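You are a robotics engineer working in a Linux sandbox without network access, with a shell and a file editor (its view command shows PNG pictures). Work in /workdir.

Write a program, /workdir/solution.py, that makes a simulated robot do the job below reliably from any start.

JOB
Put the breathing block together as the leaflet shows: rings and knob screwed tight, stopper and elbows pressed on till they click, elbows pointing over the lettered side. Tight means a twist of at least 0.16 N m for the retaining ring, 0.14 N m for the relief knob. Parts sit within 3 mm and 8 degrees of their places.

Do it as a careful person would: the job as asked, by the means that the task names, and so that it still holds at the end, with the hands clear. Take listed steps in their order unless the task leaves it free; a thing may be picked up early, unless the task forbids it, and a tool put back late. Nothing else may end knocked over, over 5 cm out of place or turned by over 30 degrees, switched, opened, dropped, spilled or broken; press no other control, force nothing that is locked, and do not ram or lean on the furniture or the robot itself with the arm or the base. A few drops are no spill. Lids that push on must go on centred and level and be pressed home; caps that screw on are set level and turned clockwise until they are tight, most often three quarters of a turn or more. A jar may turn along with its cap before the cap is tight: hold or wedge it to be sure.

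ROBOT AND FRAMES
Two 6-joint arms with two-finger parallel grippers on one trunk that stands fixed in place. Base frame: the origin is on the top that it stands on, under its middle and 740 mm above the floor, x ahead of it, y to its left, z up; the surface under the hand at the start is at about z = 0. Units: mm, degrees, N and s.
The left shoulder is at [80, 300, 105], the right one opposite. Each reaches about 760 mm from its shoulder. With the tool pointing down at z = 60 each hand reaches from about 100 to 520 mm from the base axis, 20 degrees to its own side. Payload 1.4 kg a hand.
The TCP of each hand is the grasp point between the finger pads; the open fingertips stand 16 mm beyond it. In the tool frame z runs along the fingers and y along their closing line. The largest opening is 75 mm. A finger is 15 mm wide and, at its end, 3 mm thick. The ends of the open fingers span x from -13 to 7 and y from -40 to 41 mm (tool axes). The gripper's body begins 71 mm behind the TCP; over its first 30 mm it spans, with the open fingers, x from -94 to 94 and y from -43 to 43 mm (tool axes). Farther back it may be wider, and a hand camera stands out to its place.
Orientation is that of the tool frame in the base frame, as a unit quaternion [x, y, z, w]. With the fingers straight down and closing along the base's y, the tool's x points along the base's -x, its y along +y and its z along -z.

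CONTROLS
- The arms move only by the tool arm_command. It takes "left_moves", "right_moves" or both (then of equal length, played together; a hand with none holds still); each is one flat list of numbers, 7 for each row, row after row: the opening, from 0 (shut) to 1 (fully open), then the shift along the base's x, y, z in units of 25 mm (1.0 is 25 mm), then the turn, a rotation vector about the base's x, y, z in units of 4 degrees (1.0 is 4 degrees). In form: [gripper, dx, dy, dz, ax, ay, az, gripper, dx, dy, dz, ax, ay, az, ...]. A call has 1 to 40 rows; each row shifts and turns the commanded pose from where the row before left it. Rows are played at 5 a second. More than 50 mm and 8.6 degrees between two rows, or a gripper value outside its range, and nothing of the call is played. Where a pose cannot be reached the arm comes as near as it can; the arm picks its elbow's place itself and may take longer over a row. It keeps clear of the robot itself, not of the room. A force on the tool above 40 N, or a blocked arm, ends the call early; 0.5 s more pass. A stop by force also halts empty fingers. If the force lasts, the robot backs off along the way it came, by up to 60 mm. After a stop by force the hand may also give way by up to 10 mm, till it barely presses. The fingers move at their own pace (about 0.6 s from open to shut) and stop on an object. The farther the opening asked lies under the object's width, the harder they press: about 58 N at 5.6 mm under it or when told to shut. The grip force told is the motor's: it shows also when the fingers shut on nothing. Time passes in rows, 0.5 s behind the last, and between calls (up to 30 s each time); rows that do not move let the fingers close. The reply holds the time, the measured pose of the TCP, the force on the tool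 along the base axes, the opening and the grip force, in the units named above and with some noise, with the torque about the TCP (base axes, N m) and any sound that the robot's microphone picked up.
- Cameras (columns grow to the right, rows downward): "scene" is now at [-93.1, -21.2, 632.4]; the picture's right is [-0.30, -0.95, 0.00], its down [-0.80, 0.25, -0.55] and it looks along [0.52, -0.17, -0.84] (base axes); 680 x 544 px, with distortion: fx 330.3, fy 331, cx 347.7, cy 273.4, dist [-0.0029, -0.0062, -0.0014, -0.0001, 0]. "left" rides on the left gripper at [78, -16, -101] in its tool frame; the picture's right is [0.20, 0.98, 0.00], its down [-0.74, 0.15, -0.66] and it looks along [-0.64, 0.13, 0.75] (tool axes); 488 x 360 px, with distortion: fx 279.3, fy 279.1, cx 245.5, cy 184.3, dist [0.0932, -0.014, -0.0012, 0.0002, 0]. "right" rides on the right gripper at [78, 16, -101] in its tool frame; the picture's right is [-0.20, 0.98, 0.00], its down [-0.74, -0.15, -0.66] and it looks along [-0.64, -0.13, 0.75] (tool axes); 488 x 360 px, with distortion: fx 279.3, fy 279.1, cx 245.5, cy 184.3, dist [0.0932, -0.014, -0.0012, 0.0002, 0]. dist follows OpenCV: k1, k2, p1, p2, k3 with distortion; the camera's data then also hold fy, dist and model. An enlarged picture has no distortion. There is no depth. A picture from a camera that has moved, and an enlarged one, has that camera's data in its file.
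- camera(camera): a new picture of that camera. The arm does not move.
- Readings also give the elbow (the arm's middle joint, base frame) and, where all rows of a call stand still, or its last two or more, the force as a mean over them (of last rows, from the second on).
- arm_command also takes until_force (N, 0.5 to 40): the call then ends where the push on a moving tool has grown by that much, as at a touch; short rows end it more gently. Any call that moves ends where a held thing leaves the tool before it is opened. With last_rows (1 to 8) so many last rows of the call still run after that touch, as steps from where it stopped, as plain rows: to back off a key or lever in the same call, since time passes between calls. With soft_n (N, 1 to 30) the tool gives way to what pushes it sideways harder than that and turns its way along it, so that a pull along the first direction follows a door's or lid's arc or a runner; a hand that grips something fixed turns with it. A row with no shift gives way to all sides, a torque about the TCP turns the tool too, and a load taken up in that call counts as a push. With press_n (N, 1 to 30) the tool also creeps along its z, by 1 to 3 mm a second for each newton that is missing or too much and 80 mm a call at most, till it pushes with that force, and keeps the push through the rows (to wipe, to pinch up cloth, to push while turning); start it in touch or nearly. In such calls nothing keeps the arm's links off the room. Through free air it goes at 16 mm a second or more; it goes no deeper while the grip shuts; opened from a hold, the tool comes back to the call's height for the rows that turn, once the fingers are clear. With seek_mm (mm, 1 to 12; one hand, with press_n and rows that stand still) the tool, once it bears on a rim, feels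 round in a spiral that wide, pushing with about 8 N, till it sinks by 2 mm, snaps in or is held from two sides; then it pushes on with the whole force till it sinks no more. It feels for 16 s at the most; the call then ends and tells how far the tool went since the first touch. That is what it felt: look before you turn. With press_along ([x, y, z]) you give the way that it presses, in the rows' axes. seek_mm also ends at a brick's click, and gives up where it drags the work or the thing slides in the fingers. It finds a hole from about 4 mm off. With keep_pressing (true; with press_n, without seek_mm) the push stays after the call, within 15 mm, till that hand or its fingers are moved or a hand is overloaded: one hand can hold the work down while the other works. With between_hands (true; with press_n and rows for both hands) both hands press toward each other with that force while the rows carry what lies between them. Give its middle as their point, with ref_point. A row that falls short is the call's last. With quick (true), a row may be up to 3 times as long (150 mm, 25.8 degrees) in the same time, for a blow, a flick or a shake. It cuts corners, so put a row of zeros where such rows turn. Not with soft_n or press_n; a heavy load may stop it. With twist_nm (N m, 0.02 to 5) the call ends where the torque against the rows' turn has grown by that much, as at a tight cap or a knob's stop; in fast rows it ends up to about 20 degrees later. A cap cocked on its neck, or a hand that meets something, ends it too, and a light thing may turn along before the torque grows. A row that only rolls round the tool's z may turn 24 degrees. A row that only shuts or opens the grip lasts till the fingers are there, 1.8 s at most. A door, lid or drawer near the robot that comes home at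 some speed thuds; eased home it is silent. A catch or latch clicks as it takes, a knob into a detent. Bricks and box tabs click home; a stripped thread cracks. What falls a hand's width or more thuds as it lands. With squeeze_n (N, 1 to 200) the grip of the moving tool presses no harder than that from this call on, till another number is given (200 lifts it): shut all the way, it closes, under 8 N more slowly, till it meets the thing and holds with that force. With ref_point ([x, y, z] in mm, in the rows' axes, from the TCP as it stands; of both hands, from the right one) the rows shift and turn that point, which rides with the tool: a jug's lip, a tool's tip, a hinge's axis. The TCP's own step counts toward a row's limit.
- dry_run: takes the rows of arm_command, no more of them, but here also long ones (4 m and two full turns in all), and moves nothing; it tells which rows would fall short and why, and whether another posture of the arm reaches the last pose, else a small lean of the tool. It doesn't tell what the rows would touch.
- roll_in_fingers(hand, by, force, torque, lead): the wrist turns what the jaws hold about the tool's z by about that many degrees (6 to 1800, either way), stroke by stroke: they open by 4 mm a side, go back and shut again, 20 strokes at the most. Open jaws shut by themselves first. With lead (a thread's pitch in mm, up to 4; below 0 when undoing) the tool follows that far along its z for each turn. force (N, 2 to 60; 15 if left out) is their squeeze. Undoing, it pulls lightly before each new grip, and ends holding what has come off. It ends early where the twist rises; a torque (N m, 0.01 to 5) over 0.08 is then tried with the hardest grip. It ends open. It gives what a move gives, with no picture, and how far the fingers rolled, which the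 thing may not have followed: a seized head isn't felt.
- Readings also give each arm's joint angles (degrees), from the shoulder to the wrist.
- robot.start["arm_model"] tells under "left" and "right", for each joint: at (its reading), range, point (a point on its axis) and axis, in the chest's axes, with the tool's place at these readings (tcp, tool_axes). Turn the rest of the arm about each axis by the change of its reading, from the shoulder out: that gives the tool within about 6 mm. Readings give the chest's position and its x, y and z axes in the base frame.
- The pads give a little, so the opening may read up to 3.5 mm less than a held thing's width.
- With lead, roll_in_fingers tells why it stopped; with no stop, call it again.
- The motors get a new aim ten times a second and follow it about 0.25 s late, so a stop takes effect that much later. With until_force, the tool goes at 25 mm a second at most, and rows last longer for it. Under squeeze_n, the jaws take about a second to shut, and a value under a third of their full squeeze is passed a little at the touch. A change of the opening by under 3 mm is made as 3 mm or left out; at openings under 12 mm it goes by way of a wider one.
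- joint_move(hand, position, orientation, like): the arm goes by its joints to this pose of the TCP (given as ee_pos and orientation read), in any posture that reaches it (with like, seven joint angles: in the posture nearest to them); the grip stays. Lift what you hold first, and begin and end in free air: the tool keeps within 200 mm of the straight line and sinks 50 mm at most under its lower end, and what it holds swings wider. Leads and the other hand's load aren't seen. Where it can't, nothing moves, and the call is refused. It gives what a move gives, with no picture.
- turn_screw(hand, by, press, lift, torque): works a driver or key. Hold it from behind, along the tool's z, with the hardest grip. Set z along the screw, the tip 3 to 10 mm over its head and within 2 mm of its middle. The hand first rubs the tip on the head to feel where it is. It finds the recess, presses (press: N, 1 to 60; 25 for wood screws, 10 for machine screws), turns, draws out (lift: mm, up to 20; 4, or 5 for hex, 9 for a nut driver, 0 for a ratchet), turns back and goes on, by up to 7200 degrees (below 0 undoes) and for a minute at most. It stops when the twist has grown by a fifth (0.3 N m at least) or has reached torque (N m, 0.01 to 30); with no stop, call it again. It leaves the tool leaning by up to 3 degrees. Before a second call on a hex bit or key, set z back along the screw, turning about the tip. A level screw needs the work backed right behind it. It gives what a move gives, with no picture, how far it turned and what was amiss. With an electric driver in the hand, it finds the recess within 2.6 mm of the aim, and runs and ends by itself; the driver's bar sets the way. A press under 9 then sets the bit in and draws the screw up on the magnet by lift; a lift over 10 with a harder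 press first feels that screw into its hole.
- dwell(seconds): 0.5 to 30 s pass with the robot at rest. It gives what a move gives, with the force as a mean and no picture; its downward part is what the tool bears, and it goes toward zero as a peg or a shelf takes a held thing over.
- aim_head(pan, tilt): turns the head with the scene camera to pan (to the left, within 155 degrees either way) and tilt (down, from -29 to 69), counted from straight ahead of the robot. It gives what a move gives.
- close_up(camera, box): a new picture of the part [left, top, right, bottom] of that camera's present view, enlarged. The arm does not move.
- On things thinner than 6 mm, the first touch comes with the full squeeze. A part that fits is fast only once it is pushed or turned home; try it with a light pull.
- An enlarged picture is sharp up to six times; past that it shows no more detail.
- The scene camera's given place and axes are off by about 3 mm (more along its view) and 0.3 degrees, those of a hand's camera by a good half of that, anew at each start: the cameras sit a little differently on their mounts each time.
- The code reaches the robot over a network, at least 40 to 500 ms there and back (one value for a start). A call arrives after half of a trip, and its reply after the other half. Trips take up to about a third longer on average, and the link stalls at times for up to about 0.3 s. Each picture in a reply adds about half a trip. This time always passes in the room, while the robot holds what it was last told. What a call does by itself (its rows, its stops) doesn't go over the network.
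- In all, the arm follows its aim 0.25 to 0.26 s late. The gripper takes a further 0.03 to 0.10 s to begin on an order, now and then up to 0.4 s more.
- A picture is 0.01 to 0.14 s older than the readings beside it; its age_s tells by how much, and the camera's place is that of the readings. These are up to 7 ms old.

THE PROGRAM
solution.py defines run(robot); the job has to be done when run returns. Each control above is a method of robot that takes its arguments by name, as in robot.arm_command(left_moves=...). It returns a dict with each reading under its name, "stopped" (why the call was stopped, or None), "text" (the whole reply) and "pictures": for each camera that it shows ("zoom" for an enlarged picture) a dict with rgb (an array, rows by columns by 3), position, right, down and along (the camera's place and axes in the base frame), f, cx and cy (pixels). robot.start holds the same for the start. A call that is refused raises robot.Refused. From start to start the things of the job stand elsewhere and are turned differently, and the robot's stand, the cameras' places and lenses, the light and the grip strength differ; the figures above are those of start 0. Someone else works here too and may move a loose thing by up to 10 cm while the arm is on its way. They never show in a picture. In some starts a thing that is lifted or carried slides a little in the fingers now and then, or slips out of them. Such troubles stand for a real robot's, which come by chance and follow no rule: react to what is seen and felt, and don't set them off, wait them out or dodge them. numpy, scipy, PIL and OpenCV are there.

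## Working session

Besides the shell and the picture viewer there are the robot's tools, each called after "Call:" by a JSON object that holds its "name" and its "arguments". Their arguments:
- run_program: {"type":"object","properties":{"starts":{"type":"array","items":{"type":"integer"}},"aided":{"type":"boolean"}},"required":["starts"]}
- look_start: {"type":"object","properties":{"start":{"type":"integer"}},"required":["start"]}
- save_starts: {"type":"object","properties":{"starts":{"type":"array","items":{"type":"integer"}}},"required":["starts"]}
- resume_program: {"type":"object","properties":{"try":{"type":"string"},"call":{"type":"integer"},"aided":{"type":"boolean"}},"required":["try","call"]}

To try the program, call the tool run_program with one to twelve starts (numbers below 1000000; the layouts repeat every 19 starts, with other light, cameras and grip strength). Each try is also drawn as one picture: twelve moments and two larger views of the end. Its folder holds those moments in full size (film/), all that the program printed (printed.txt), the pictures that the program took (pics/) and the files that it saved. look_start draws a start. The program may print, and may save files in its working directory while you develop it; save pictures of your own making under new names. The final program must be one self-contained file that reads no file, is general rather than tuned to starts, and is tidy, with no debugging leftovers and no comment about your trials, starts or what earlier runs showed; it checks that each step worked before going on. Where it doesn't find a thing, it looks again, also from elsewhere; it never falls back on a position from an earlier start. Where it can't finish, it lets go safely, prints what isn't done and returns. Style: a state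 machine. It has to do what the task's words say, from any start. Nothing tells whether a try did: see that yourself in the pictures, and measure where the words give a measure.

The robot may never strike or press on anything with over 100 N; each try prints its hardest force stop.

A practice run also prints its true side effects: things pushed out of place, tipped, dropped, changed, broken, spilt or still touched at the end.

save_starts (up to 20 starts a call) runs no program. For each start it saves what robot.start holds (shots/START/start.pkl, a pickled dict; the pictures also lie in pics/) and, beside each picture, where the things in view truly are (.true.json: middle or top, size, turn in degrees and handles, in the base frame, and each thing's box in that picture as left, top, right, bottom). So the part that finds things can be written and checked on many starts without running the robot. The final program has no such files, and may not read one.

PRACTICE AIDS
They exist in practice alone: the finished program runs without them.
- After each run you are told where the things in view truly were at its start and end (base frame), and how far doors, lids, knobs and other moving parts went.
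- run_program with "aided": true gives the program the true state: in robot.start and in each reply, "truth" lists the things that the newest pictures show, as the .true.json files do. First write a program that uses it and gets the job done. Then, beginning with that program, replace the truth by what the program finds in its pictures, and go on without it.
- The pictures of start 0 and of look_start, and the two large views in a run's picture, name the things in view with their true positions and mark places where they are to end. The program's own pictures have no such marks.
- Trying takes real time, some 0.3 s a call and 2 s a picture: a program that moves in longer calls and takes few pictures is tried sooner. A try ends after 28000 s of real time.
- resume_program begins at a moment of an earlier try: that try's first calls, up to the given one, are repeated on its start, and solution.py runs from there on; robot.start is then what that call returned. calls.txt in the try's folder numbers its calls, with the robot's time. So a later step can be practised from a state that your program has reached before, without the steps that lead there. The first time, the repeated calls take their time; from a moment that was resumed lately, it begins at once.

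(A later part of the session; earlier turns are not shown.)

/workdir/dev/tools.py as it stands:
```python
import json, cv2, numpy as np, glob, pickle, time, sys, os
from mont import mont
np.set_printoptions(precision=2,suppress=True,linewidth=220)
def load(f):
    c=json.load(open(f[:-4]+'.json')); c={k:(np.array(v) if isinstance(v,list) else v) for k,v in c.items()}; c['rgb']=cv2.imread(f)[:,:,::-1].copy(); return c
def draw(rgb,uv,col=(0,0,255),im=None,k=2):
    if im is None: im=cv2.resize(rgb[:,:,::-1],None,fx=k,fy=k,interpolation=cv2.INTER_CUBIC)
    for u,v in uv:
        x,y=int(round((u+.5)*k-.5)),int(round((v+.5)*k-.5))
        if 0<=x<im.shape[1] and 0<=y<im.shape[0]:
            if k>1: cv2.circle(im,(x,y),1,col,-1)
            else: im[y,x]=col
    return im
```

```bash
cd /workdir && ls && wc -l src/*.py && cat build.sh && cat solution.py && cat dev/dbg.py
```

```text
build.sh
dev
pics
runs
shots
solution.py
src
start0
tmp
   89 src/a_geometry.py
  132 src/b_shapes.py
  227 src/c_vision.py
  108 src/d_parts.py
  209 src/e_arm.py
  117 src/f_bench.py
  189 src/g_survey.py
  186 src/h_plan.py
  386 src/i_job.py
 1643 total
#!/bin/bash
cd /workdir; cat src/*.py > dev/core.py
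import sys; sys.path.insert(0,'/workdir/dev')
from dbg import run
from core import *
import core, pickle, time, traceback, os
from tools import draw, mont
np.set_printoptions(precision=2,suppress=True,linewidth=200)
N=[0]; BEN=[]; J=[None]; T0=time.time(); ST=['']
def fmt(x):
    if isinstance(x,np.ndarray): return '['+' '.join('%.1f'%v for v in x.ravel())+']'
    return '%.2f'%x if isinstance(x,(float,np.floating)) else str(x)
def note(*a): open('notes.txt','a').write(' '.join(map(fmt,a))+'\n')
def shot(view,shape,place,label,extra=None):
    os.makedirs('ov',exist_ok=True); N[0]+=1
    im=draw(view.picture['rgb'],view.outline(shape,place,1.5)[1],k=1); cv2.putText(im,'%d %s'%(N[0],label),(4,350),0,.5,(0,0,255)); cv2.imwrite('ov/%03d.jpg'%N[0],im)
    pic=dict(view.picture); pic['rgb']=cv2.imencode('.jpg',pic['rgb'],[1,97])[1]
    pickle.dump((pic,view.place,view.covers,place,label,extra),open('ov/%03d.pkl'%N[0],'wb')); return '#%d'%N[0]
_sight=core.sight; LAST=[]
def sight2(view,guess,*a,**k):
    p=_sight(view,guess,*a,**k)
    if ST[0] not in ('survey','search'): LAST.append((view,guess.place,p))
    return p
core.sight=sight2
_loc=View.locate; LB=[]
def loc(self,shape,guess,*a,**k):
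    f=_loc(self,shape,guess,*a,**k)
    if shape is BLOCK: LB[:]=[(self,guess,f)]
    return f
View.locate=loc
def after(cls,name,post,pre=None):
    f=getattr(cls,name)
    def g(self,*a,**k):
        if pre: pre(self,*a,**k)
        r=None
        try: r=f(self,*a,**k); return r
        finally:
            try: post and post(self,r,*a,**k)
            except Exception: note('dbg error',traceback.format_exc())
    setattr(cls,name,g)
CALLS=[0]
for st in State:
    n=st.name.lower()
    if hasattr(Job,n):
        def pre(self,n=n): ST[0]=n; J[0]=self; note(n.upper(),'call',CALLS[0],'t',max(a.reply['t'] for a in self.arms),'real',int(time.time()-T0))
        after(Job,n,None,pre)
def p_part(self,r,*a):
    v,g,p=LAST[-1]; note('  part',p.merit,change(g,p.place),shot(v,p.kind.shape,p.place,p.kind.name+' part',g)); LAST.clear()
after(Job,'see_part',p_part)
def p_held(self,r):
    if not LAST: return
    v,g,p=LAST[0]; note('  held',' '.join('%.2f'%x[2].merit for x in LAST),change(g,self.held),'w',self.arm.width,shot(v,p.kind.shape,self.held,p.kind.name+' held',g)); LAST.clear()
after(Job,'see_held',p_held,lambda s:LAST.clear())
def p_block(self,r):
    v,g,f=LB[0]; P=PORTS[self.plan.port].place@along(Z,55); note('  block',f.score,change(g@P,f.place@P),'foot',self.foot() if self.held is not None else '',shot(v,BLOCK,f.place,'block',g))
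after(Job,'see_block',p_block)
def p_check(self,r):
    if not LAST: return
    v,g,p=LAST[0]; note('  check',p.kind.name,p.merit,change(g,p.place),shot(v,p.kind.shape,p.place,p.kind.name+' check',g)); LAST.clear()
after(Job,'check',p_check,lambda s:LAST.clear())
def p_play(self,r,aims,**k):
    j=J[0]
    if ST[0] in ('insert','screw','press','align') and j.held is not None: note('   ',j.foot(),'F',self.force,'M',self.moment[2],'spin',int(j.spin),'w',self.width,r or '',self.reply.get('heard') or '')
    elif ST[0] in ('grasp','set_down') or r or self.reply.get('heard') or norm(change(self.goal,self.tool)[:3])>4: note('    miss',change(self.goal,self.tool)[:3],'z',apply(self.tool,TIP)[2],'F',self.force,'w',self.width,r or '',self.reply.get('heard') or '')
after(Arm,'play',p_play)
after(Arm,'calibrate',lambda s,r,x:note('  cal',s.side,r,s.errors if len(x)>3 else ''))
def p_update(self,r):
    b=self.bench; BEN.append((b.block,b.trays,b.leaflet,[(KINDS.index(p.kind),p.place,p.merit,p.port) for p in b.parts])); pickle.dump(BEN,open('bench.pkl','wb'))
    if b.block is not None: note('  block',b.block[:2,3],yaw_of(b.block),len(b.trays),b.leaflet is not None,'views',len(self.views),'weak',[(p.kind.name,round(p.merit,2),round(p.lean),p.port) for p in b.parts if p.merit<.78 or p.lean],'lack',[k.name for k in b.lacking()])
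after(Survey,'update',p_update)
def p_plan(self,r,*a):
    if r and r.arm: note('  PLAN',r.part.kind.name,r.arm.side,'cost',r.cost,'at',r.part.middle,'turn',r.turn,'tilt',r.tilt,r.port,r.stand[:3,3] if r.stand is not None else '')
after(Planner,'plan',p_plan)
class Count:
    def __init__(s,r): s._r=r
    def __getattr__(s,n):
        a=getattr(s._r,n)
        if n in ('arm_command','camera','close_up','aim_head','dwell','dry_run'): CALLS[0]+=1
        return a
def run(robot):
    try: core.run(Count(robot))
    except Exception: note(traceback.format_exc()); raise
core.print=lambda *a:(note('>>',*a),None if str(a[0]).startswith('The') and 'together' not in a[0] else print(*a))
```

```bash
cd /workdir && cat src/a_geometry.py src/b_shapes.py src/c_vision.py
```

```text
"""Put the breathing block together as its leaflet shows.

The scene camera finds the block and the loose parts. The hand cameras calibrate the arms on the
block, guide each grasp, and measure the held part against its port before it goes in. All seeing
is done by fitting the known outlines of the things to the edges in a picture.
Units are mm, degrees, N and N m. Poses are 4 x 4 matrices.
"""
from copy import copy
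from dataclasses import dataclass
from enum import Enum
from itertools import islice, product

import cv2
import numpy as np
from numpy.linalg import inv, norm
from scipy.optimize import least_squares
from scipy.spatial.transform import Rotation


class Setback(Exception):
    """A step did not go as it should."""


# ---------------------------------------------------------------------------------- poses

X, Y, Z = np.eye(3)


def pose(place=(0, 0, 0), turn=(0, 0, 0)):
    """Pose, or stack of poses, from a place and a rotation vector."""
    place, turn = np.broadcast_arrays(np.asarray(place, float), np.asarray(turn, float))
    shape = place.shape[:-1]
    result = np.zeros(shape + (4, 4))
    result[..., :3, :3] = Rotation.from_rotvec(np.radians(turn).reshape(-1, 3)).as_matrix().reshape(shape + (3, 3))
    result[..., :3, 3] = place
    result[..., 3, 3] = 1
    return result


def about(axis, degrees):
    return pose(turn=np.multiply.outer(degrees, axis))


def along(axis, distance):
    return pose(np.multiply.outer(distance, axis))


def apply(frame, points):
    """Points given in a frame, or in each of a stack of frames, as seen from outside it."""
    points = np.asarray(points, float)
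    if points.ndim == 1:
        return frame[..., :3, :3] @ points + frame[..., :3, 3]
    return points @ frame[..., :3, :3].swapaxes(-1, -2) + frame[..., None, :3, 3]


def change(old, new):
    """Shift and rotation vector, in the outer axes, that lead from one pose to another."""
    turn = new[..., :3, :3] @ old[..., :3, :3].swapaxes(-1, -2)
    turn = Rotation.from_matrix(turn.reshape(-1, 3, 3)).as_rotvec(degrees=True).reshape(turn.shape[:-1])
    return np.concatenate([new[..., :3, 3] - old[..., :3, 3], turn], -1)


def changed(old, step, pivot=(0, 0, 0)):
    """A pose shifted and turned, in the outer axes, about a point of its own."""
    centre = apply(old, pivot)
    return pose(centre + step[..., :3], step[..., 3:]) @ pose(-centre) @ old


def yaw_of(frame):
    """Bearing of a frame whose y axis is about level."""
    return wrapped(bearing(frame[:, 1]) - 90)


def lean_of(frame):
    return np.degrees(np.arccos(np.clip(frame[..., 2, 2], -1, 1)))


def bearing(vector):
    return np.degrees(np.arctan2(vector[..., 1], vector[..., 0]))


def wrapped(degrees):
    return (degrees + 180) % 360 - 180


def aligning(a, b):
    """The shortest rotation that takes direction a to direction b."""
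    axis = np.cross(a, b)
    return about(axis / (norm(axis) + 1e-12), np.degrees(np.arctan2(norm(axis), a @ b)))


# ---------------------------------------------------------------------------------- shapes

class Turned:
    """A solid of revolution. Its profile runs up the outside, as (radius, height) corners."""

    def __init__(self, profile, place=pose(), unseen=(), clear=False):
        self.profile = np.array(profile, float)
        self.place, self.clear = place, clear
        self.circles = [c for i, c in enumerate(self.profile) if c[0] > 0 and i not in unseen]
        self.radius, self.top = self.profile.max(0)
        self.foot = self.profile[:, 1].min()

    def edges(self, eye, step):
        """Points and tangents of the circles and of the side outlines."""
        eye = apply(inv(self.place), eye)
        points, tangents = [], []
        for radius, height in self.circles:
            a = np.linspace(0, 2 * np.pi, max(6, int(2 * np.pi * radius / step)), endpoint=False) + height
            points.append(np.c_[radius * np.cos(a), radius * np.sin(a), height + 0 * a])
            tangents.append(np.c_[-np.sin(a), np.cos(a), 0 * a])
        for (radius, low), (_, high) in zip(self.profile, self.profile[1:]):
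            if high - low > 4 and radius < norm(eye[:2]):
                heights = np.linspace(low + 1, high - 1, max(2, int((high - low) / step)))
                for side in (-1, 1):
                    a = np.arctan2(eye[1], eye[0]) + side * np.arccos(radius / norm(eye[:2]))
                    points.append(np.outer(heights, Z) + [radius * np.cos(a), radius * np.sin(a), 0])
                    tangents.append(np.tile(Z, (len(heights), 1)))
        return apply(self.place, np.vstack(points)), np.vstack(tangents) @ self.place[:3, :3].T

    def hides(self, points, eye):
        hidden = np.zeros(len(points), bool)
        if self.clear:
            return hidden
        back = inv(self.place)
        points = apply(back, points)
        rays = apply(back, eye) - points
        rays /= norm(rays, axis=1, keepdims=True)
        middle = Z * (self.top + self.foot) / 2
        near = norm(np.cross(middle - points, rays), axis=1) < np.hypot(self.radius, self.top - middle[2])
        p, d = points[near], rays[near]
        (r0, z0), (dr, dz) = self.profile[:-1].T, np.diff(self.profile, axis=0).T
        dz = np.where(abs(dz) < 1e-3, 1e-3, dz)
        u, v = r0 + dr / dz * (p[:, 2:] - z0), dr / dz * d[:, 2:]
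        a = (d[:, :2] ** 2).sum(1, keepdims=True) - v * v + 1e-12
        b = (p[:, :2] * d[:, :2]).sum(1, keepdims=True) - u * v
        square = b * b - a * ((p[:, :2] ** 2).sum(1, keepdims=True) - u * u)
        for side in (-1, 1):
            way = (side * np.sqrt(abs(square)) - b) / a
            share = (p[:, 2:] + way * d[:, 2:] - z0) / dz
            hidden[near] |= ((square > 0) & (way > 0.35) & (share >= 0) & (share <= 1)).any(1)
        return hidden


class Lines:
    """Straight edges, given as pairs of end points."""

    def __init__(self, ends):
        self.ends = np.array(ends, float)
        self.length = norm(self.ends[:, 1] - self.ends[:, 0], axis=1).sum()

    def edges(self, eye, step):
        points, tangents = [], []
        for a, b in self.ends:
            shares = np.linspace(0.08, 0.92, max(2, int(norm(b - a) / step)))
            points.append(a + np.outer(shares, b - a))
            tangents.append(np.tile((b - a) / norm(b - a), (len(shares), 1)))
        return np.vstack(points), np.vstack(tangents)

    def hides(self, points, eye):
        return np.zeros(len(points), bool)


def rectangle(half, height):
    corners = [(x * half[0], y * half[1], height) for x, y in ((1, 1), (-1, 1), (-1, -1), (1, -1), (1, 1))]
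    return Lines(list(zip(corners, corners[1:])))


class Shape:
    """Several pieces in one frame."""

    def __init__(self, *pieces):
        self.pieces = pieces

    def edges(self, eye, step):
        points, tangents = map(np.vstack, zip(*(piece.edges(eye, step) for piece in self.pieces)))
        shown = ~self.hides(points, eye)
        return points[shown], tangents[shown]

    def hides(self, points, eye):
        return np.any([piece.hides(points, eye) for piece in self.pieces], axis=0)


class Placed:
    """A shape at a pose."""

    def __init__(self, shape, place):
        self.shape, self.place = shape, place

    def edges(self, eye, step):
        points, tangents = self.shape.edges(apply(inv(self.place), eye), step)
        return apply(self.place, points), tangents @ self.place[:3, :3].T

    def hides(self, points, eye):
        back = inv(self.place)
        return self.shape.hides(apply(back, points), apply(back, eye))


class Fingers(Lines):
    """Both fingers at one opening, in the tool frame."""
    CORNERS = np.array([(8.36, 21.0, -50.06), (8.15, 6.32, -14.47), (7.93, 1.64, 12.61), (7.2, -0.78, 12.56),
                        (-2.62, -0.91, 12.35), (-15.03, -0.88, -1.37), (-41.88, 0.91, -31.27)])

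    def __init__(self, opening):
        self.half = opening / 2
        corners = self.CORNERS + Y * self.half
        super().__init__([(a * side, b * side) for side in (X + Y + Z, X - Y + Z)
                          for a, b in zip(corners, corners[1:])])

    def hides(self, points, eye):
        rays = eye - points
        way = (8 - points[:, 0]) / rays[:, 0]
        _, y, z = (points + way[:, None] * rays).T
        thickness = np.interp(z, (-50, -14, 13), (22, 7.3, 2.7))
        hidden = (way > 0) & (z < 13.5) & (abs(y) > self.half - 1.5) & (abs(y) < self.half + thickness)
        hidden |= (way > 0) & (z < -56)
        for side in (-1, 1):
            way = (side * (self.half - 1.5) - points[:, 1]) / (rays[:, 1] + 1e-9)
            x, _, z = (points + way[:, None] * rays).T
            hidden |= (way > 0) & (x < 8) & (z < 14) & (z < 17 + 1.1 * x)
        return hidden


# ---------------------------------------------------------------------------------- seeing

@dataclass
class Fit:
    """A fitted pose. The score is the share of the outline that lies on edges of the picture."""
    place: np.ndarray
    score: float = 0.0


class Lens:
    """Projection of one picture."""

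    def __init__(self, picture, place=None):
        self.size = np.array(picture["rgb"].shape[1::-1])
        self.focal = np.array([picture["f"], picture.get("fy", picture["f"])])
        self.centre = np.array([picture["cx"], picture["cy"]])
        self.distortion = picture.get("dist", np.zeros(5))
        if place is None:
            axes = np.array([picture["right"], picture["down"], picture["along"]]).T
            place = pose(picture["position"], Rotation.from_matrix(axes).as_rotvec(degrees=True))
        self.place, self.eye = place, place[:3, 3]

    def depth(self, points):
        return (points - self.eye) @ self.place[:3, 2]

    def pixels(self, points):
        local = (points - self.eye) @ self.place[:3, :3]
        x, y = np.moveaxis(np.clip(local[..., :2] / np.maximum(local[..., 2:], 1e-3), -2, 2), -1, 0)
        k1, k2, p1, p2, k3 = self.distortion
        r = x * x + y * y
        k = 1 + r * (k1 + r * (k2 + r * k3)) + 2 * p1 * y + 2 * p2 * x
        return np.stack([x * k + p2 * r, y * k + p1 * r], -1) * self.focal + self.centre

    def on_level(self, pixel, height):
        """The point at a given height that a pixel shows."""
        aim = np.array(pixel, float)
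        for _ in range(4):
            ray = self.place[:3, :3] @ np.r_[(aim - self.centre) / self.focal, 1]
            aim += pixel - self.pixels(self.eye + ray)
        return self.eye + ray * (height - self.eye[2]) / min(ray[2], -1e-3)

    def shows(self, pixels, border=3):
        return ((pixels > border) & (pixels < self.size - 1 - border)).all(-1)

    def box_round(self, point, radius):
        """The part of the picture, enlarged six times at most, that holds a ball."""
        half = np.clip(radius * self.focal[1] / max(self.depth(point), 1) / self.size[1], 1 / 12, 1 / 2) * self.size
        middle = np.clip(self.pixels(point), half, self.size - half)
        return np.r_[middle - half, middle + half].tolist()


class View(Lens):
    """A picture with its edges. Covers are the shapes that may stand before what is sought."""
    BINS = 8

    def __init__(self, picture, place=None, covers=()):
        super().__init__(picture, place)
        self.picture, self.covers = picture, list(covers)
        image = cv2.GaussianBlur(picture["rgb"].astype(np.float32), (0, 0), 0.8)
        self.dx, self.dy = cv2.Scharr(image, -1, 1, 0) / 32, cv2.Scharr(image, -1, 0, 1) / 32
        self.slope = np.sqrt((self.dx ** 2 + self.dy ** 2).mean(-1))
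        self.grain = float(np.clip(np.quantile(self.slope[::3, ::3], 0.4), 0.3, 1.5))
        self.hsv = cv2.cvtColor(image / 255, cv2.COLOR_RGB2HSV)
        self.maps, self.masks = self.direction_maps(), {}

    def covered(self, covers):
        view = copy(self)
        view.covers = covers
        return view

    def tinted(self, tint):
        """Mask of the pixels at or beside a colour."""
        if tint not in self.masks:
            off = self.hsv - np.float32(tint[::2])
            off[..., 0] = wrapped(off[..., 0])
            self.masks[tint] = cv2.dilate((abs(off) <= tint[1::2]).all(-1).astype(np.uint8), np.ones((5, 5)))
        return self.masks[tint]

    def sample(self, layer, pixels):
        flat = pixels.astype(np.float32).reshape(len(pixels), -1, 2)
        return cv2.remap(layer, flat, None, cv2.INTER_CUBIC).reshape(pixels.shape[:-1] + layer.shape[2:])

    def outline(self, shape, place, step, covered=True):
        """Visible edge points of a shape, with their pixels and their normals in the picture."""
        points, tangents = Placed(shape, place).edges(self.eye, step)
        shown = self.shows(self.pixels(points))
        for cover in self.covers if covered else ():
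            shown[shown] = ~cover.hides(points[shown], self.eye)
        points, tangents = points[shown], tangents[shown]
        pixels = self.pixels(points)
        run = self.pixels(points + 0.05 * tangents) - pixels
        return points, pixels, run[:, ::-1] * (1, -1) / (norm(run, axis=1, keepdims=True) + 1e-12)

    def direction_maps(self):
        """For each direction, a blurred map of the edges that run that way."""
        strength = np.maximum(self.slope - 1.5 * self.grain, 0)
        strength /= strength + 4 * self.grain
        angle = np.arctan2(2 * (self.dx * self.dy).sum(-1), (self.dx ** 2 - self.dy ** 2).sum(-1))
        return np.array([cv2.GaussianBlur(strength * (np.maximum(np.cos(angle - a), 0) ** 2 - 0.25), (0, 0), 1.3)
                         for a in np.linspace(0, 2 * np.pi, self.BINS, endpoint=False, dtype=np.float32)])

    def search(self, lines, spots, yaws, tint=None):
        """Likely poses of a large shape of straight edges among spots and yaws, the best first."""
        maps = self.maps * (1 if tint is None else self.tinted(tint))
        maps = np.array([cv2.GaussianBlur(layer, (0, 0), 1.5) for layer in maps])
        scores = []
        for yaw in yaws:
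            points, tangents = Placed(lines, about(Z, yaw)).edges(self.eye, lines.length / 60)
            pixels = self.pixels(spots[:, None] + points)
            run = self.pixels(spots[:, None] + points + tangents) - pixels
            bins = np.round((bearing(run) + 90) / 180 * self.BINS).astype(int) % self.BINS
            x, y = np.moveaxis(np.clip(np.round(pixels).astype(int), 0, self.size - 1), -1, 0)
            scores.append((maps[bins, y, x] * self.shows(pixels)).mean(1))
        turns, scores = np.argmax(scores, 0), np.max(scores, 0)
        while scores.max() > 0:
            best = scores.argmax()
            yield pose(spots[best], Z * yaws[turns[best]])
            scores[norm(spots - spots[best], axis=1) < 20] = 0

    def scan(self, shape, stances, middle, tint, step, reach=60):
        """Likely poses of a small shape anywhere in the picture, the best first. Stances are poses over the origin."""
        mask = self.tinted(tint)
        maps, found = self.maps * mask, []
        for cell in np.mgrid[reach:self.size[0] + reach:2 * reach, reach:self.size[1] + reach:2 * reach].reshape(2, -1).T:
            x, y = cell = np.minimum(cell, self.size - reach)
            if not mask[y - reach:y + reach, x - reach:x + reach].any():
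                continue
            for stance in stances:
                centre = apply(stance, middle)
                spot = self.on_level(cell, centre[2])
                if self.depth(spot) > 2 * self.focal[0]:
                    break
                _, pixels, normals = self.outline(shape, pose(spot - centre) @ stance, step, covered=False)
                scores = self.shift_scores(maps, pixels, normals, reach)
                shift = np.array(cv2.minMaxLoc(scores)[3]) - reach
                found.append(Fit(pose(self.on_level(cell + shift, centre[2]) - centre) @ stance, scores.max()))
        return sorted(found, key=lambda fit: -fit.score)

    def shift_scores(self, maps, pixels, normals, reach):
        """How well an outline matches at each shift of up to so many pixels."""
        bins = np.round(bearing(normals) / 180 * self.BINS).astype(int) % self.BINS
        scores = np.zeros((2 * reach + 1, 2 * reach + 1), np.float32)
        for (x, y), k in zip((np.round(pixels).astype(int) - reach).tolist(), bins):
            patch = maps[k][max(y, 0):y + 2 * reach + 1, max(x, 0):x + 2 * reach + 1]
            top, left = max(-y, 0), max(-x, 0)
            scores[top:top + patch.shape[0], left:left + patch.shape[1]] += patch
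        return scores / max(len(pixels), 1)

    def crossings(self, pixels, normals, reach, count):
        """Offsets and weights of the strongest edges met along each normal."""
        ways = np.arange(-reach - 1, reach + 1.01, 0.5)
        probes = pixels[:, None] + normals[:, None] * ways[:, None]
        dx, dy = self.sample(self.dx, probes), self.sample(self.dy, probes)
        nx, ny = normals.T.astype(np.float32)[:, :, None, None]
        across = np.sqrt(((dx * nx + dy * ny) ** 2).mean(-1))
        aslant = np.sqrt(((dy * nx - dx * ny) ** 2).mean(-1))
        a, b, c = across[:, :-2], across[:, 1:-1], across[:, 2:]
        strength = np.maximum(b - 1.5 * aslant[:, 1:-1] - self.grain, 0)
        weights = np.where((b > a) & (b >= c), strength / (strength + 3 * self.grain), 0)
        offsets = ways[1:-1] + 0.25 * (a - c) / np.minimum(a - 2 * b + c, -1e-6)
        best = np.argsort(-weights, 1)[:, :count]
        return np.take_along_axis(offsets, best, 1).astype(np.float32), np.take_along_axis(weights, best, 1)

    def rates(self, points, pivot):
        """Pixels that each point moves for a unit of shift, and of turn about the pivot."""
        arms = np.radians(points - pivot)
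        moves = np.stack([axis + 0 * arms for axis in (X, Y, Z)] + [np.cross(axis, arms) for axis in (X, Y, Z)], 1)
        return (self.pixels(points[:, None] + 0.01 * moves) - self.pixels(points)[:, None]) / 0.01

    def locate(self, shape, guess, doubt, middle, step, peaks=2):
        """Fit a shape near a guessed pose. Doubt gives the guess's likely error in shift and turn."""
        doubt = np.maximum(np.array(doubt, float), 1e-3)
        points, pixels, normals = self.outline(shape, guess, step)
        if len(points) < 20:
            return Fit(guess)
        prior = np.diag(doubt ** -2)
        rate = self.rates(points, apply(guess, middle)).mean(0)
        spread = inv(prior + rate @ rate.T / 2)
        reach = int(np.clip(3 * norm(rate * doubt[:, None], axis=0).max(), 3, 120))
        scores = self.shift_scores(self.maps, pixels, normals, reach)
        tops = np.argwhere((scores == cv2.dilate(scores, np.ones((11, 11)))) & (scores >= 0.6 * scores.max()))
        tops = sorted(tops, key=lambda top: -scores[tuple(top)])[:peaks]
        scatter = np.random.default_rng(0).normal(size=(40, 6)) @ np.linalg.cholesky(spread).T
        scatter[0] = 0
        fits = [Fit(guess)]
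        for top in tops:
            fit = Fit(changed(guess, spread @ rate @ (top[::-1] - reach) / 2, middle))
            for trials, span, blur in ((scatter, 14, 3.0), (0.3 * scatter[:10], 5, 1.5), (scatter[:1], 3, 0.8)):
                fit = self.refine(shape, fit.place, guess, prior, middle, step, trials, span, blur)
            fits.append(fit)
        return max(fits, key=lambda fit: fit.score)

    def refine(self, shape, place, guess, prior, middle, step, trials, span, blur):
        """Draw the outline onto the nearest edges from several trial poses and keep the best."""
        points, pixels, normals = self.outline(shape, place, step)
        if len(points) < 20:
            return Fit(place)
        offsets, weights = self.crossings(pixels, normals, span, 2 + span // 4)
        slopes = np.einsum("nij,nj->ni", self.rates(points, apply(place, middle)), normals)
        drift = change(guess @ pose(middle), place @ pose(middle))
        trust = 300 / max(len(points), 150)
        for width in np.geomspace(blur, max(blur / 2.5, 0.7), 8):
            misses = offsets - (trials @ slopes.T).astype(np.float32)[..., None]
            pulls = weights * np.exp(misses ** 2 * np.float32(-0.5 / width ** 2))
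            nearest = pulls.argmax(-1)[..., None]
            miss, pull = (np.take_along_axis(a, nearest, -1)[..., 0] for a in (misses, pulls))
            stiffness = trust * (pull[:, None] * slopes.T) @ slopes + prior
            force = trust * (pull * miss) @ slopes - (drift + trials) @ prior
            trials = trials + np.linalg.solve(stiffness, force[..., None])[..., 0]
        best = pull.sum(1).argmax()
        return Fit(changed(place, trials[best], middle), float(pull[best].mean()))

    def support(self, shape, place, tint, step):
        """How well a placed shape is borne out by its colour, and by edges on all of its sides."""
        _, pixels, normals = self.outline(shape, place, step)
        if len(pixels) < 20 or not self.shows(self.pixels(Placed(shape, place).edges(self.eye, step)[0])).mean() > 0.7:
            return 0.0
        offsets, weights = self.crossings(pixels, normals, 3, 2)
        pulls = (weights * np.exp(-offsets ** 2)).max(1)
        outward = normals * np.sign(((pixels - pixels.mean(0)) * normals).sum(1, keepdims=True))
        sides = (bearing(outward) // 45 % 8).astype(int)
        counts = np.bincount(sides)
        shares = (np.bincount(sides, pulls) + pulls.mean()) / (counts + 1)
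        x, y = np.round(pixels).astype(int).T
        return float(np.sqrt(self.tinted(tint)[y, x].mean()) / np.mean(1 / (shares + 0.02)))
```

```bash
cd /workdir && cat src/d_parts.py src/e_arm.py
```

```text
# ---------------------------------------------------------------------------------- the kit

def port(x, y, outer, bore, top, floor):
    return Turned([(outer, 40), (outer, top - 0.9), (outer - 0.9, top), (bore + 1.2, top), (bore, top - 1.2),
                   (bore, 40), (floor, 40.25), (0, 40.25)], pose((x, y, 0)), unseen=(5,))


# The block's frame is on the table under its middle. Its lettered side faces along -y.
PORTS = {
    "INSP valve": port(-82, 30, 23.1, 18.9, 56, 11.9),
    "EXP valve": port(0, 30, 23.1, 18.9, 56, 11.9),
    "relief": port(82, 30, 17.1, 10.95, 62, 6.85),
    "INSP": port(-82, -42, 13.5, 9.5, 54, 5.9),
    "EXP": port(0, -42, 13.5, 9.5, 54, 5.9),
    "oxygen": port(82, -42, 13.0, 8.5, 50, 5.9),
}
VALVES, RELIEF, HOSES, OXYGEN = ("INSP valve", "EXP valve"), ("relief",), ("INSP", "EXP"), ("oxygen",)
BLOCK_HALF, BLOCK_TOP = (120, 70), 40
BLOCK, BLOCK_RIM = Shape(*PORTS.values()), rectangle(BLOCK_HALF, BLOCK_TOP)

TRAY_HALF, TRAY_FLOOR, TRAY_TOP = (130, 120), 8, 14
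TRAY_MAT = rectangle((125, 115), 10)

# The leaflet leans back. Its frame is at the middle of its lower edge.
LEAFLET_HALF, LEAFLET_TOP = 210, np.array([0, 134, 265])
LEAFLET = Lines([[X * x + LEAFLET_TOP * v / 297 for x in (-210, 210)] for v in (0, 96, 183, 270, 297)]
                + [[X * x + LEAFLET_TOP * v / 297 for v in (0, 297)] for x in (-210, -200, -120, 40, 200, 210)]
                + [[X * x + LEAFLET_TOP * v / 297 for v in (96, 270)] for x in (-40, 120)])

# Colours, as the middle and the half width of their hue, saturation and value.
MINT, GREEN = (152, 22, 0.45, 0.25, 0.7, 0.35), (138, 20, 0.8, 0.25, 0.5, 0.45)
BLUE, RED, YELLOW = (215, 20, 0.75, 0.3, 0.6, 0.45), (5, 20, 0.75, 0.3, 0.6, 0.45), (48, 22, 0.75, 0.3, 0.6, 0.45)
BLACK, WHITE = (0, 180, 0.5, 0.5, 0, 0.38), (0, 180, 0, 0.25, 1, 0.5)
GREY, CLEAR = (0, 180, 0, 0.28, 0.5, 0.42), (0, 180, 0, 0.42, 1, 0.75)


@dataclass(eq=False)
class Kind:
    """A kind of part. Its frame is at the middle of its foot, with z up as it is mounted."""
    name: str
    ports: tuple
    joint: str          # loose, screw or press
    tint: tuple
    shape: Shape
    width: float        # where it is gripped
    hold: float         # height on the part that the fingertips reach down to
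    entry: float        # height of its foot over the table where it first meets its port
    rest: float         # height of its foot when it is home
    clarity: float = 0.6        # the usual score of its outline
    either_way_up: bool = False

    def __post_init__(self):
        self.body = self.shape.pieces[0]
        self.round = len(self.shape.pieces) == 1
        self.height, self.radius = self.body.top, self.body.radius
        self.middle = Z * self.height / 2
        self.size = np.hypot(self.radius if self.round else SPOUT.top, self.height / 2)

    def stances(self, fallen):
        """The poses in which it can rest on level ground: the upright ones, or all the others."""
        yaws = np.arange(0, 360, 15)
        if not fallen:
            return [pose()] if self.round else list(about(Z, yaws))
        hull = cv2.convexHull(np.float32(np.r_[self.body.profile, self.body.profile * (-1, 1)]))[:, 0]
        stances = []
        for corner, (dr, dz) in zip(hull, np.roll(hull, -1, 0) - hull):
            down = np.array([dz, 0, -dr]) / np.hypot(dr, dz)
            stance = along(Z, down[::2] @ corner) @ about(Y, bearing(np.array([-down[2], down[0]])))
            if dz > 8 or (dz < -8 and not self.round):
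                stances += list(about(Z, yaws[:12 if self.either_way_up else None]) @ stance)
        if not self.either_way_up:
            stances += [upright @ pose(Z * self.height, X * 180) for upright in self.stances(False)]
        return stances


SEAT = Kind("valve seat", VALVES, "loose", BLACK, Shape(Turned(
    [(0, 0), (17.5, 0), (18.45, 1), (18.45, 7.9), (15.65, 7.9), (15.65, 24.8), (14.45, 26), (12.55, 26), (4, 26),
     (2.3, 26), (2.3, 39.5), (0.9, 41), (0, 41)])), width=31.3, hold=17, entry=56, rest=40)
DISC = Kind("valve disc", VALVES, "loose", WHITE, Shape(Turned(
    [(2.85, 0), (13.55, 0), (13.55, 2), (6, 2), (6, 12), (2.85, 12), (2.85, 0)], unseen=(6,))),
    width=12, hold=4, entry=81, rest=66, clarity=0.65)
DOME = Kind("valve dome", VALVES, "loose", CLEAR, Shape(Turned(
    [(17.5, 0), (18.45, 0.9), (18.45, 6), (22.55, 6), (22.55, 9), (18.5, 9), (18.5, 34.2), (17, 35.7), (0, 37),
     (0, 34.7), (16.3, 33.3), (16.3, 0.9)], unseen=(0,), clear=True)), width=37, hold=20, entry=66, rest=50, clarity=0.37)
RING = Kind("retaining ring", VALVES, "screw", BLUE, Shape(Turned(
    [(24.2, 0), (27.95, 0), (27.95, 15.2), (27.15, 16), (19.07, 16), (19.07, 13), (24.2, 13), (24.2, 0)],
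    unseen=(7,))), width=55.5, hold=4, entry=73, rest=46)
POPPET = Kind("relief poppet", RELIEF, "loose", YELLOW, Shape(Turned(
    [(0, 0), (9.5, 0), (10.5, 1), (10.5, 3.9), (6.17, 3.9), (6.17, 30.65), (4.72, 32), (0, 32)])),
    width=12.3, hold=21, entry=62, rest=40)
SPRING = Kind("relief spring", RELIEF, "loose", GREY, Shape(Turned(
    [(6.9, 0), (9.8, 0), (9.8, 1.9), (9.4, 1.9), (9.4, 27.8), (9.8, 27.8), (9.8, 29.7), (6.9, 29.7), (6.9, 27.8),
     (6.9, 0)], unseen=(3, 4, 9))), width=19.6, hold=18, entry=72, rest=44, clarity=0.55, either_way_up=True)
KNOB = Kind("relief knob", RELIEF, "screw", RED, Shape(Turned(
    [(0, 0), (21.9, 0), (21.9, 29.3), (19.44, 31.9), (12.04, 31.9), (0, 31.9)])),
    width=43.8, hold=14, entry=64, rest=50)
SENSOR = Kind("flow sensor", HOSES, "loose", YELLOW, Shape(Turned(
    [(5.45, 0), (8, 0), (9, 1), (9, 11.9), (9, 16.1), (9, 27), (8, 28), (5.45, 28), (5.45, 0)], unseen=(8,))),
    width=18, hold=16, entry=54, rest=40, either_way_up=True)
SPOUT = Turned([(10.55, 13), (10.55, 38.4), (8.8, 38.4), (8.8, 13)], pose((0, 0, 24.7), (90, 0, 0)), unseen=(0, 3))
ELBOW = Kind("hose elbow", HOSES, "press", GREY, Shape(Turned(
    [(0, 0), (17, 0), (17, 35), (14, 38), (0, 38)]), SPOUT), width=34, hold=18, entry=68, rest=40, clarity=0.55)
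STOPPER = Kind("port stopper", OXYGEN, "press", GREEN, Shape(Turned(
    [(0, 0), (6.7, 0), (7.7, 1), (7.7, 9), (12.95, 9), (12.95, 19.5), (11.45, 21), (0, 21)])),
    width=25.9, hold=11, entry=50, rest=41)
KINDS = (SEAT, DISC, DOME, RING, POPPET, SPRING, KNOB, SENSOR, ELBOW, STOPPER)      # in the leaflet's order


# ---------------------------------------------------------------------------------- the arms

LIMITS = np.array([(-145, 145), (-80, 110), (22, 165), (-82, 82), (-75, 75), (-113, 113)], float)
WRIST, TIP = np.array([(-44, 0, -166.3), (0, 0, 14.5)])         # in the tool frame
UPPER_ARM, FOREARM, PALM, CROOK = 264, 252.3, 74, 13.75
FRICTION = np.array([0.15, 0.15, 0.15, 0.45, 0.5, 0.55])         # degrees by which a moving joint trails
ROW_UNITS = np.array([25, 25, 25, 4, 4, 4])
FULL_OPENING = 75
RISE, PARKED = np.array([(0, -5, 0, 0, 0, 0), (140, 30, 50, 70, 0, 0)], float)
FOLDED = (-12, 97, 68, 0)                                        # shoulder, elbow, nod and sway


def slant(degrees):
    return np.multiply.outer(np.sin(np.radians(degrees)), X) + np.multiply.outer(np.cos(np.radians(degrees)), Z)


def forward(joints):
    """Tool pose over the arm's foot for these joint angles."""
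    swing, shoulder, elbow, nod, sway, roll = np.moveaxis(joints, -1, 0)
    pitch = shoulder + elbow + nod
    wrist = (20, 0, 105.1) + UPPER_ARM * slant(shoulder) + FOREARM * slant(shoulder + elbow - CROOK) + PALM * slant(pitch)
    return about(Z, swing) @ pose(wrist) @ about(Y, pitch) @ about(X, sway) @ about(Z, roll) @ pose(-WRIST)


def inverse(tool):
    """Joint angles for a tool pose over the arm's foot. Out of reach, the elbow lies beyond its limit."""
    wrist = apply(tool, WRIST)
    swing = bearing(wrist)
    local = about(Z, -swing) @ tool
    pitch = np.degrees(np.arctan2(local[..., 0, 2], local[..., 2, 2])) % 360
    span = apply(local, WRIST) - (20, 0, 105.1) - PALM * slant(pitch)
    length = norm(span, axis=-1)
    lift, bend = np.degrees(np.arccos(np.clip([
        (UPPER_ARM ** 2 + length ** 2 - FOREARM ** 2) / (2 * UPPER_ARM * length),
        (length ** 2 - UPPER_ARM ** 2 - FOREARM ** 2) / (2 * UPPER_ARM * FOREARM)], -1, 1)))
    shoulder, elbow = bearing(span[..., ::-2]) - lift, bend + CROOK
    sway = -np.degrees(np.arcsin(np.clip(local[..., 1, 2], -1, 1)))
    return np.stack([swing, shoulder, elbow, pitch - shoulder - elbow, sway, bearing(local[..., 1, 1::-1])], -1)


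def leeway(joints):
    """Degrees left to the nearest joint limit."""
    return np.minimum(joints - LIMITS[:, 0], LIMITS[:, 1] - joints).min(-1)


def hand(yaw, tilt):
    """Tool orientation with a level closing line, whose fingers lean from straight down toward a bearing."""
    return about(Z, yaw) @ about(Y, 180 - np.asarray(tilt, float))


def sweep(stations):
    """Rows of joint angles that pass through stations and ease off at both ends."""
    fine = np.vstack([np.linspace(a, b, 30) for a, b in zip(stations, stations[1:])])
    tools = forward(fine)
    steps = change(tools[:-1], tools[1:])
    rows = np.r_[0, np.maximum(norm(steps[:, :3], axis=1) / 42, norm(steps[:, 3:], axis=1) / 7).cumsum()]
    count = int(rows[-1]) + 3
    paces = np.minimum(np.minimum(np.arange(count), np.arange(count)[::-1]) + 1, 3)
    return np.array([np.interp(paces.cumsum() / paces.sum() * rows[-1], rows, angle) for angle in fine.T]).T


class Arm:
    """One arm. It keeps a model of where the tool truly is for given readings, and moves by that model."""
    # Likely errors: joint zeros, sag of three joints, backlash of the swing, pose of the foot, pose of the tool.
    DOUBT = np.r_[[2.0] * 6, [0.7] * 3, 0.1, [4.0] * 3, 0.6, 0.6, 0.1, [1.5] * 3, [0.3] * 3]

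    def __init__(self, robot, side):
        self.robot, self.side = robot, side
        self.outward = 1 if side == "left" else -1
        self.signs = np.array([-self.outward, 1, 1, 1, -self.outward, -self.outward])
        self.foot = pose(np.multiply(robot.start["arm_model"][side]["point"][0], (1, 1, 0)))
        self.errors, self.lag, self.backlash = np.zeros(len(self.DOUBT)), np.zeros(6), 0.0
        self.joints, self.opening = np.zeros(6), FULL_OPENING
        self.read(robot.start)
        self.aim, self.wanted, self.ways = self.joints, self.joints, np.zeros(6)
        self.picture, self.calibrated = robot.start["pictures"][side], False
        self.mount = inv(self.tool) @ Lens(self.picture).place

    def read(self, reply):
        """Take in a reply. The rounded joint angles and the noisy tool pose are merged."""
        angles = (np.delete(reply[self.side + "_joint angles"], 2) - (0, 0, 0, 0, 90, 0)) * self.signs
        turn = Rotation.from_quat(reply[self.side + "_orientation"]).as_rotvec(degrees=True)
        noise = np.array([0.12, 0.12, 0.12, 0.06, 0.06, 0.06])
        miss = change(self.foot @ forward(angles), pose(reply[self.side + "_ee_pos"], turn)) / noise
        rates = self.rates(angles) / noise
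        angles += np.linalg.solve(rates @ rates.T + np.eye(6) / 0.035 ** 2, rates @ miss)
        self.backlash = np.clip(self.backlash + (angles[0] - self.joints[0]) / 0.15, -1, 1)
        self.joints, self.reply = angles, reply
        self.width = reply[self.side + "_grip_width"]
        self.force, self.moment = np.array(reply[self.side + "_ft_force"]), np.array(reply[self.side + "_moment"])

    @staticmethod
    def rates(joints):
        """Shift and turn of the tool for a degree of each joint, one row for each."""
        return change(forward(joints), forward(joints + 0.01 * np.eye(6))) / 0.01

    @staticmethod
    def bends(joints, errors):
        upper, fore, palm = np.moveaxis(np.sin(np.radians(joints[..., 1:4].cumsum(-1) - (0, CROOK, 0))), -1, 0)
        bends = errors[:6] + 0 * joints
        bends[..., 1:4] += errors[6:9] * np.stack([1.4 * upper + fore + 0.3 * palm, fore + 0.3 * palm, palm], -1)
        return bends

    def tool_at(self, joints, errors=None, backlash=0.0):
        errors = self.errors if errors is None else errors
        true = joints + self.bends(joints, errors)
        true[..., 0] -= (0.1 + errors[9]) * backlash
        return self.foot @ pose(errors[10:13], errors[13:16]) @ forward(true) @ pose(errors[16:19], errors[19:])

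    def joints_for(self, tool):
        errors = self.errors
        true = inverse(inv(self.foot @ pose(errors[10:13], errors[13:16])) @ tool @ inv(pose(errors[16:19], errors[19:])))
        return true - self.bends(true - self.bends(true, errors), errors)

    @property
    def tool(self):
        return self.tool_at(self.joints, backlash=self.backlash)

    def calibrate(self, sightings):
        """Fit the errors to sightings, each of readings, backlash and the tool pose seen. Tell the misses."""
        joints, backlash, seen = map(np.array, zip(*sightings))

        def misses(errors):
            miss = change(self.tool_at(joints, errors, backlash), seen) / (0.3, 0.3, 0.3, 0.15, 0.15, 0.15)
            return np.r_[miss.ravel(), errors / self.DOUBT]

        self.errors = least_squares(misses, self.errors, loss="soft_l1", f_scale=2.5).x
        return norm(change(self.tool_at(joints, backlash=backlash), seen)[:, :3], axis=1)

    def play(self, aims, **options):
        """Send joint aims as rows, and tell why they were stopped, if they were."""
        for first in range(0, len(aims), 40):
            tools = forward(np.vstack([self.aim, aims[first:first + 40]]))
            rows = np.insert(change(tools[:-1], tools[1:]) / ROW_UNITS, 0, self.opening / FULL_OPENING, 1)
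            try:
                self.read(self.robot.arm_command(**{self.side + "_moves": rows.ravel().tolist()}, **options))
            except self.robot.Refused as refusal:
                self.wanted = self.aim - self.lag
                return str(refusal)
            self.aim = aims[first:first + 40][-1]
            if self.reply["stopped"]:
                self.aim, self.wanted, self.ways, self.lag = self.joints, self.joints, np.zeros(6), np.zeros(6)
                return self.reply["stopped"]
        return None

    def follow(self, path, **options):
        """Go through joint angles, leading each joint by its friction and its lasting lag."""
        aims = []
        for joints in path:
            self.ways = np.clip(self.ways + (joints - self.wanted) / FRICTION, -1, 1)
            self.wanted = joints
            aims.append(joints + self.lag + FRICTION * self.ways)
        return self.play(np.clip(aims + aims[-1:], *LIMITS.T), **options)

    def go(self, path, free=True):
        """Follow a path to its end. Moves in free air teach the lasting lag."""
        start = self.wanted
        stopped = self.follow(path)
        if stopped:
            raise Setback(stopped)
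        if free:
            miss, rates = self.wanted - self.joints_for(self.tool), self.rates(self.joints)[:, :3]
            wrist = 0.3 * miss[3:] * (abs(self.wanted - start)[3:] > 3)
            rest = np.linalg.solve(rates[:3].T, np.clip(0.6 * miss @ rates, -3, 3) - wrist @ rates[3:])
            self.lag = np.clip(self.lag + np.r_[rest, wrist], -3, 3)

    @property
    def goal(self):
        return self.tool_at(self.wanted)

    def move(self, goal, pace=12, free=True):
        """Go straight to a tool pose, at so many mm a row."""
        step = change(self.goal, goal)
        rows = int(max(norm(step[:3]) / pace, norm(step[3:]) / 6)) + 1
        self.go(self.joints_for(changed(self.goal, np.outer(np.arange(1, rows + 1) / rows, step))), free)

    def travel(self, joints):
        """Rise, fold the arm, swing it round high over the bench, and come down to joint angles."""
        start, end = ([angles, angles + RISE, np.r_[angles[0], FOLDED, angles[5]]] for angles in (self.wanted, joints))
        self.go(sweep(start + end[::-1]))

    def park(self):
        """Get out of the way of the other arm and of the scene camera."""
        parked = PARKED * (self.outward, 1, 1, 1, 1, 1)
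        if abs(self.wanted - parked).max() > 3:
            self.travel(parked)

    def grip(self, opening, squeeze=200):
        self.opening = min(opening, FULL_OPENING)
        self.play(np.array([self.aim] * 2), squeeze_n=squeeze)

    def look(self, covers=(), point=None, radius=None):
        """A picture of the hand's camera, enlarged round a point if one is given."""
        place = self.tool @ self.mount
        if point is None:
            picture = self.robot.camera(camera=self.side)["pictures"][self.side]
        else:
            box = Lens(self.picture, place).box_round(point, radius)
            picture = self.robot.close_up(camera=self.side, box=box)["pictures"]["zoom"]
        return View(picture, place, [Placed(Fingers(self.width), self.tool), *covers])

    def find_mount(self):
        """Correct the camera's place on the hand by where it sees the fingers."""
        view = View(self.look().picture, self.mount)
        fit = view.locate(Fingers(self.width), pose(), (2, 2, 2, 0.15, 0.15, 0.15), view.eye, 1.2)
        if fit.score > 0.4:
            self.mount = inv(fit.place) @ self.mount
```

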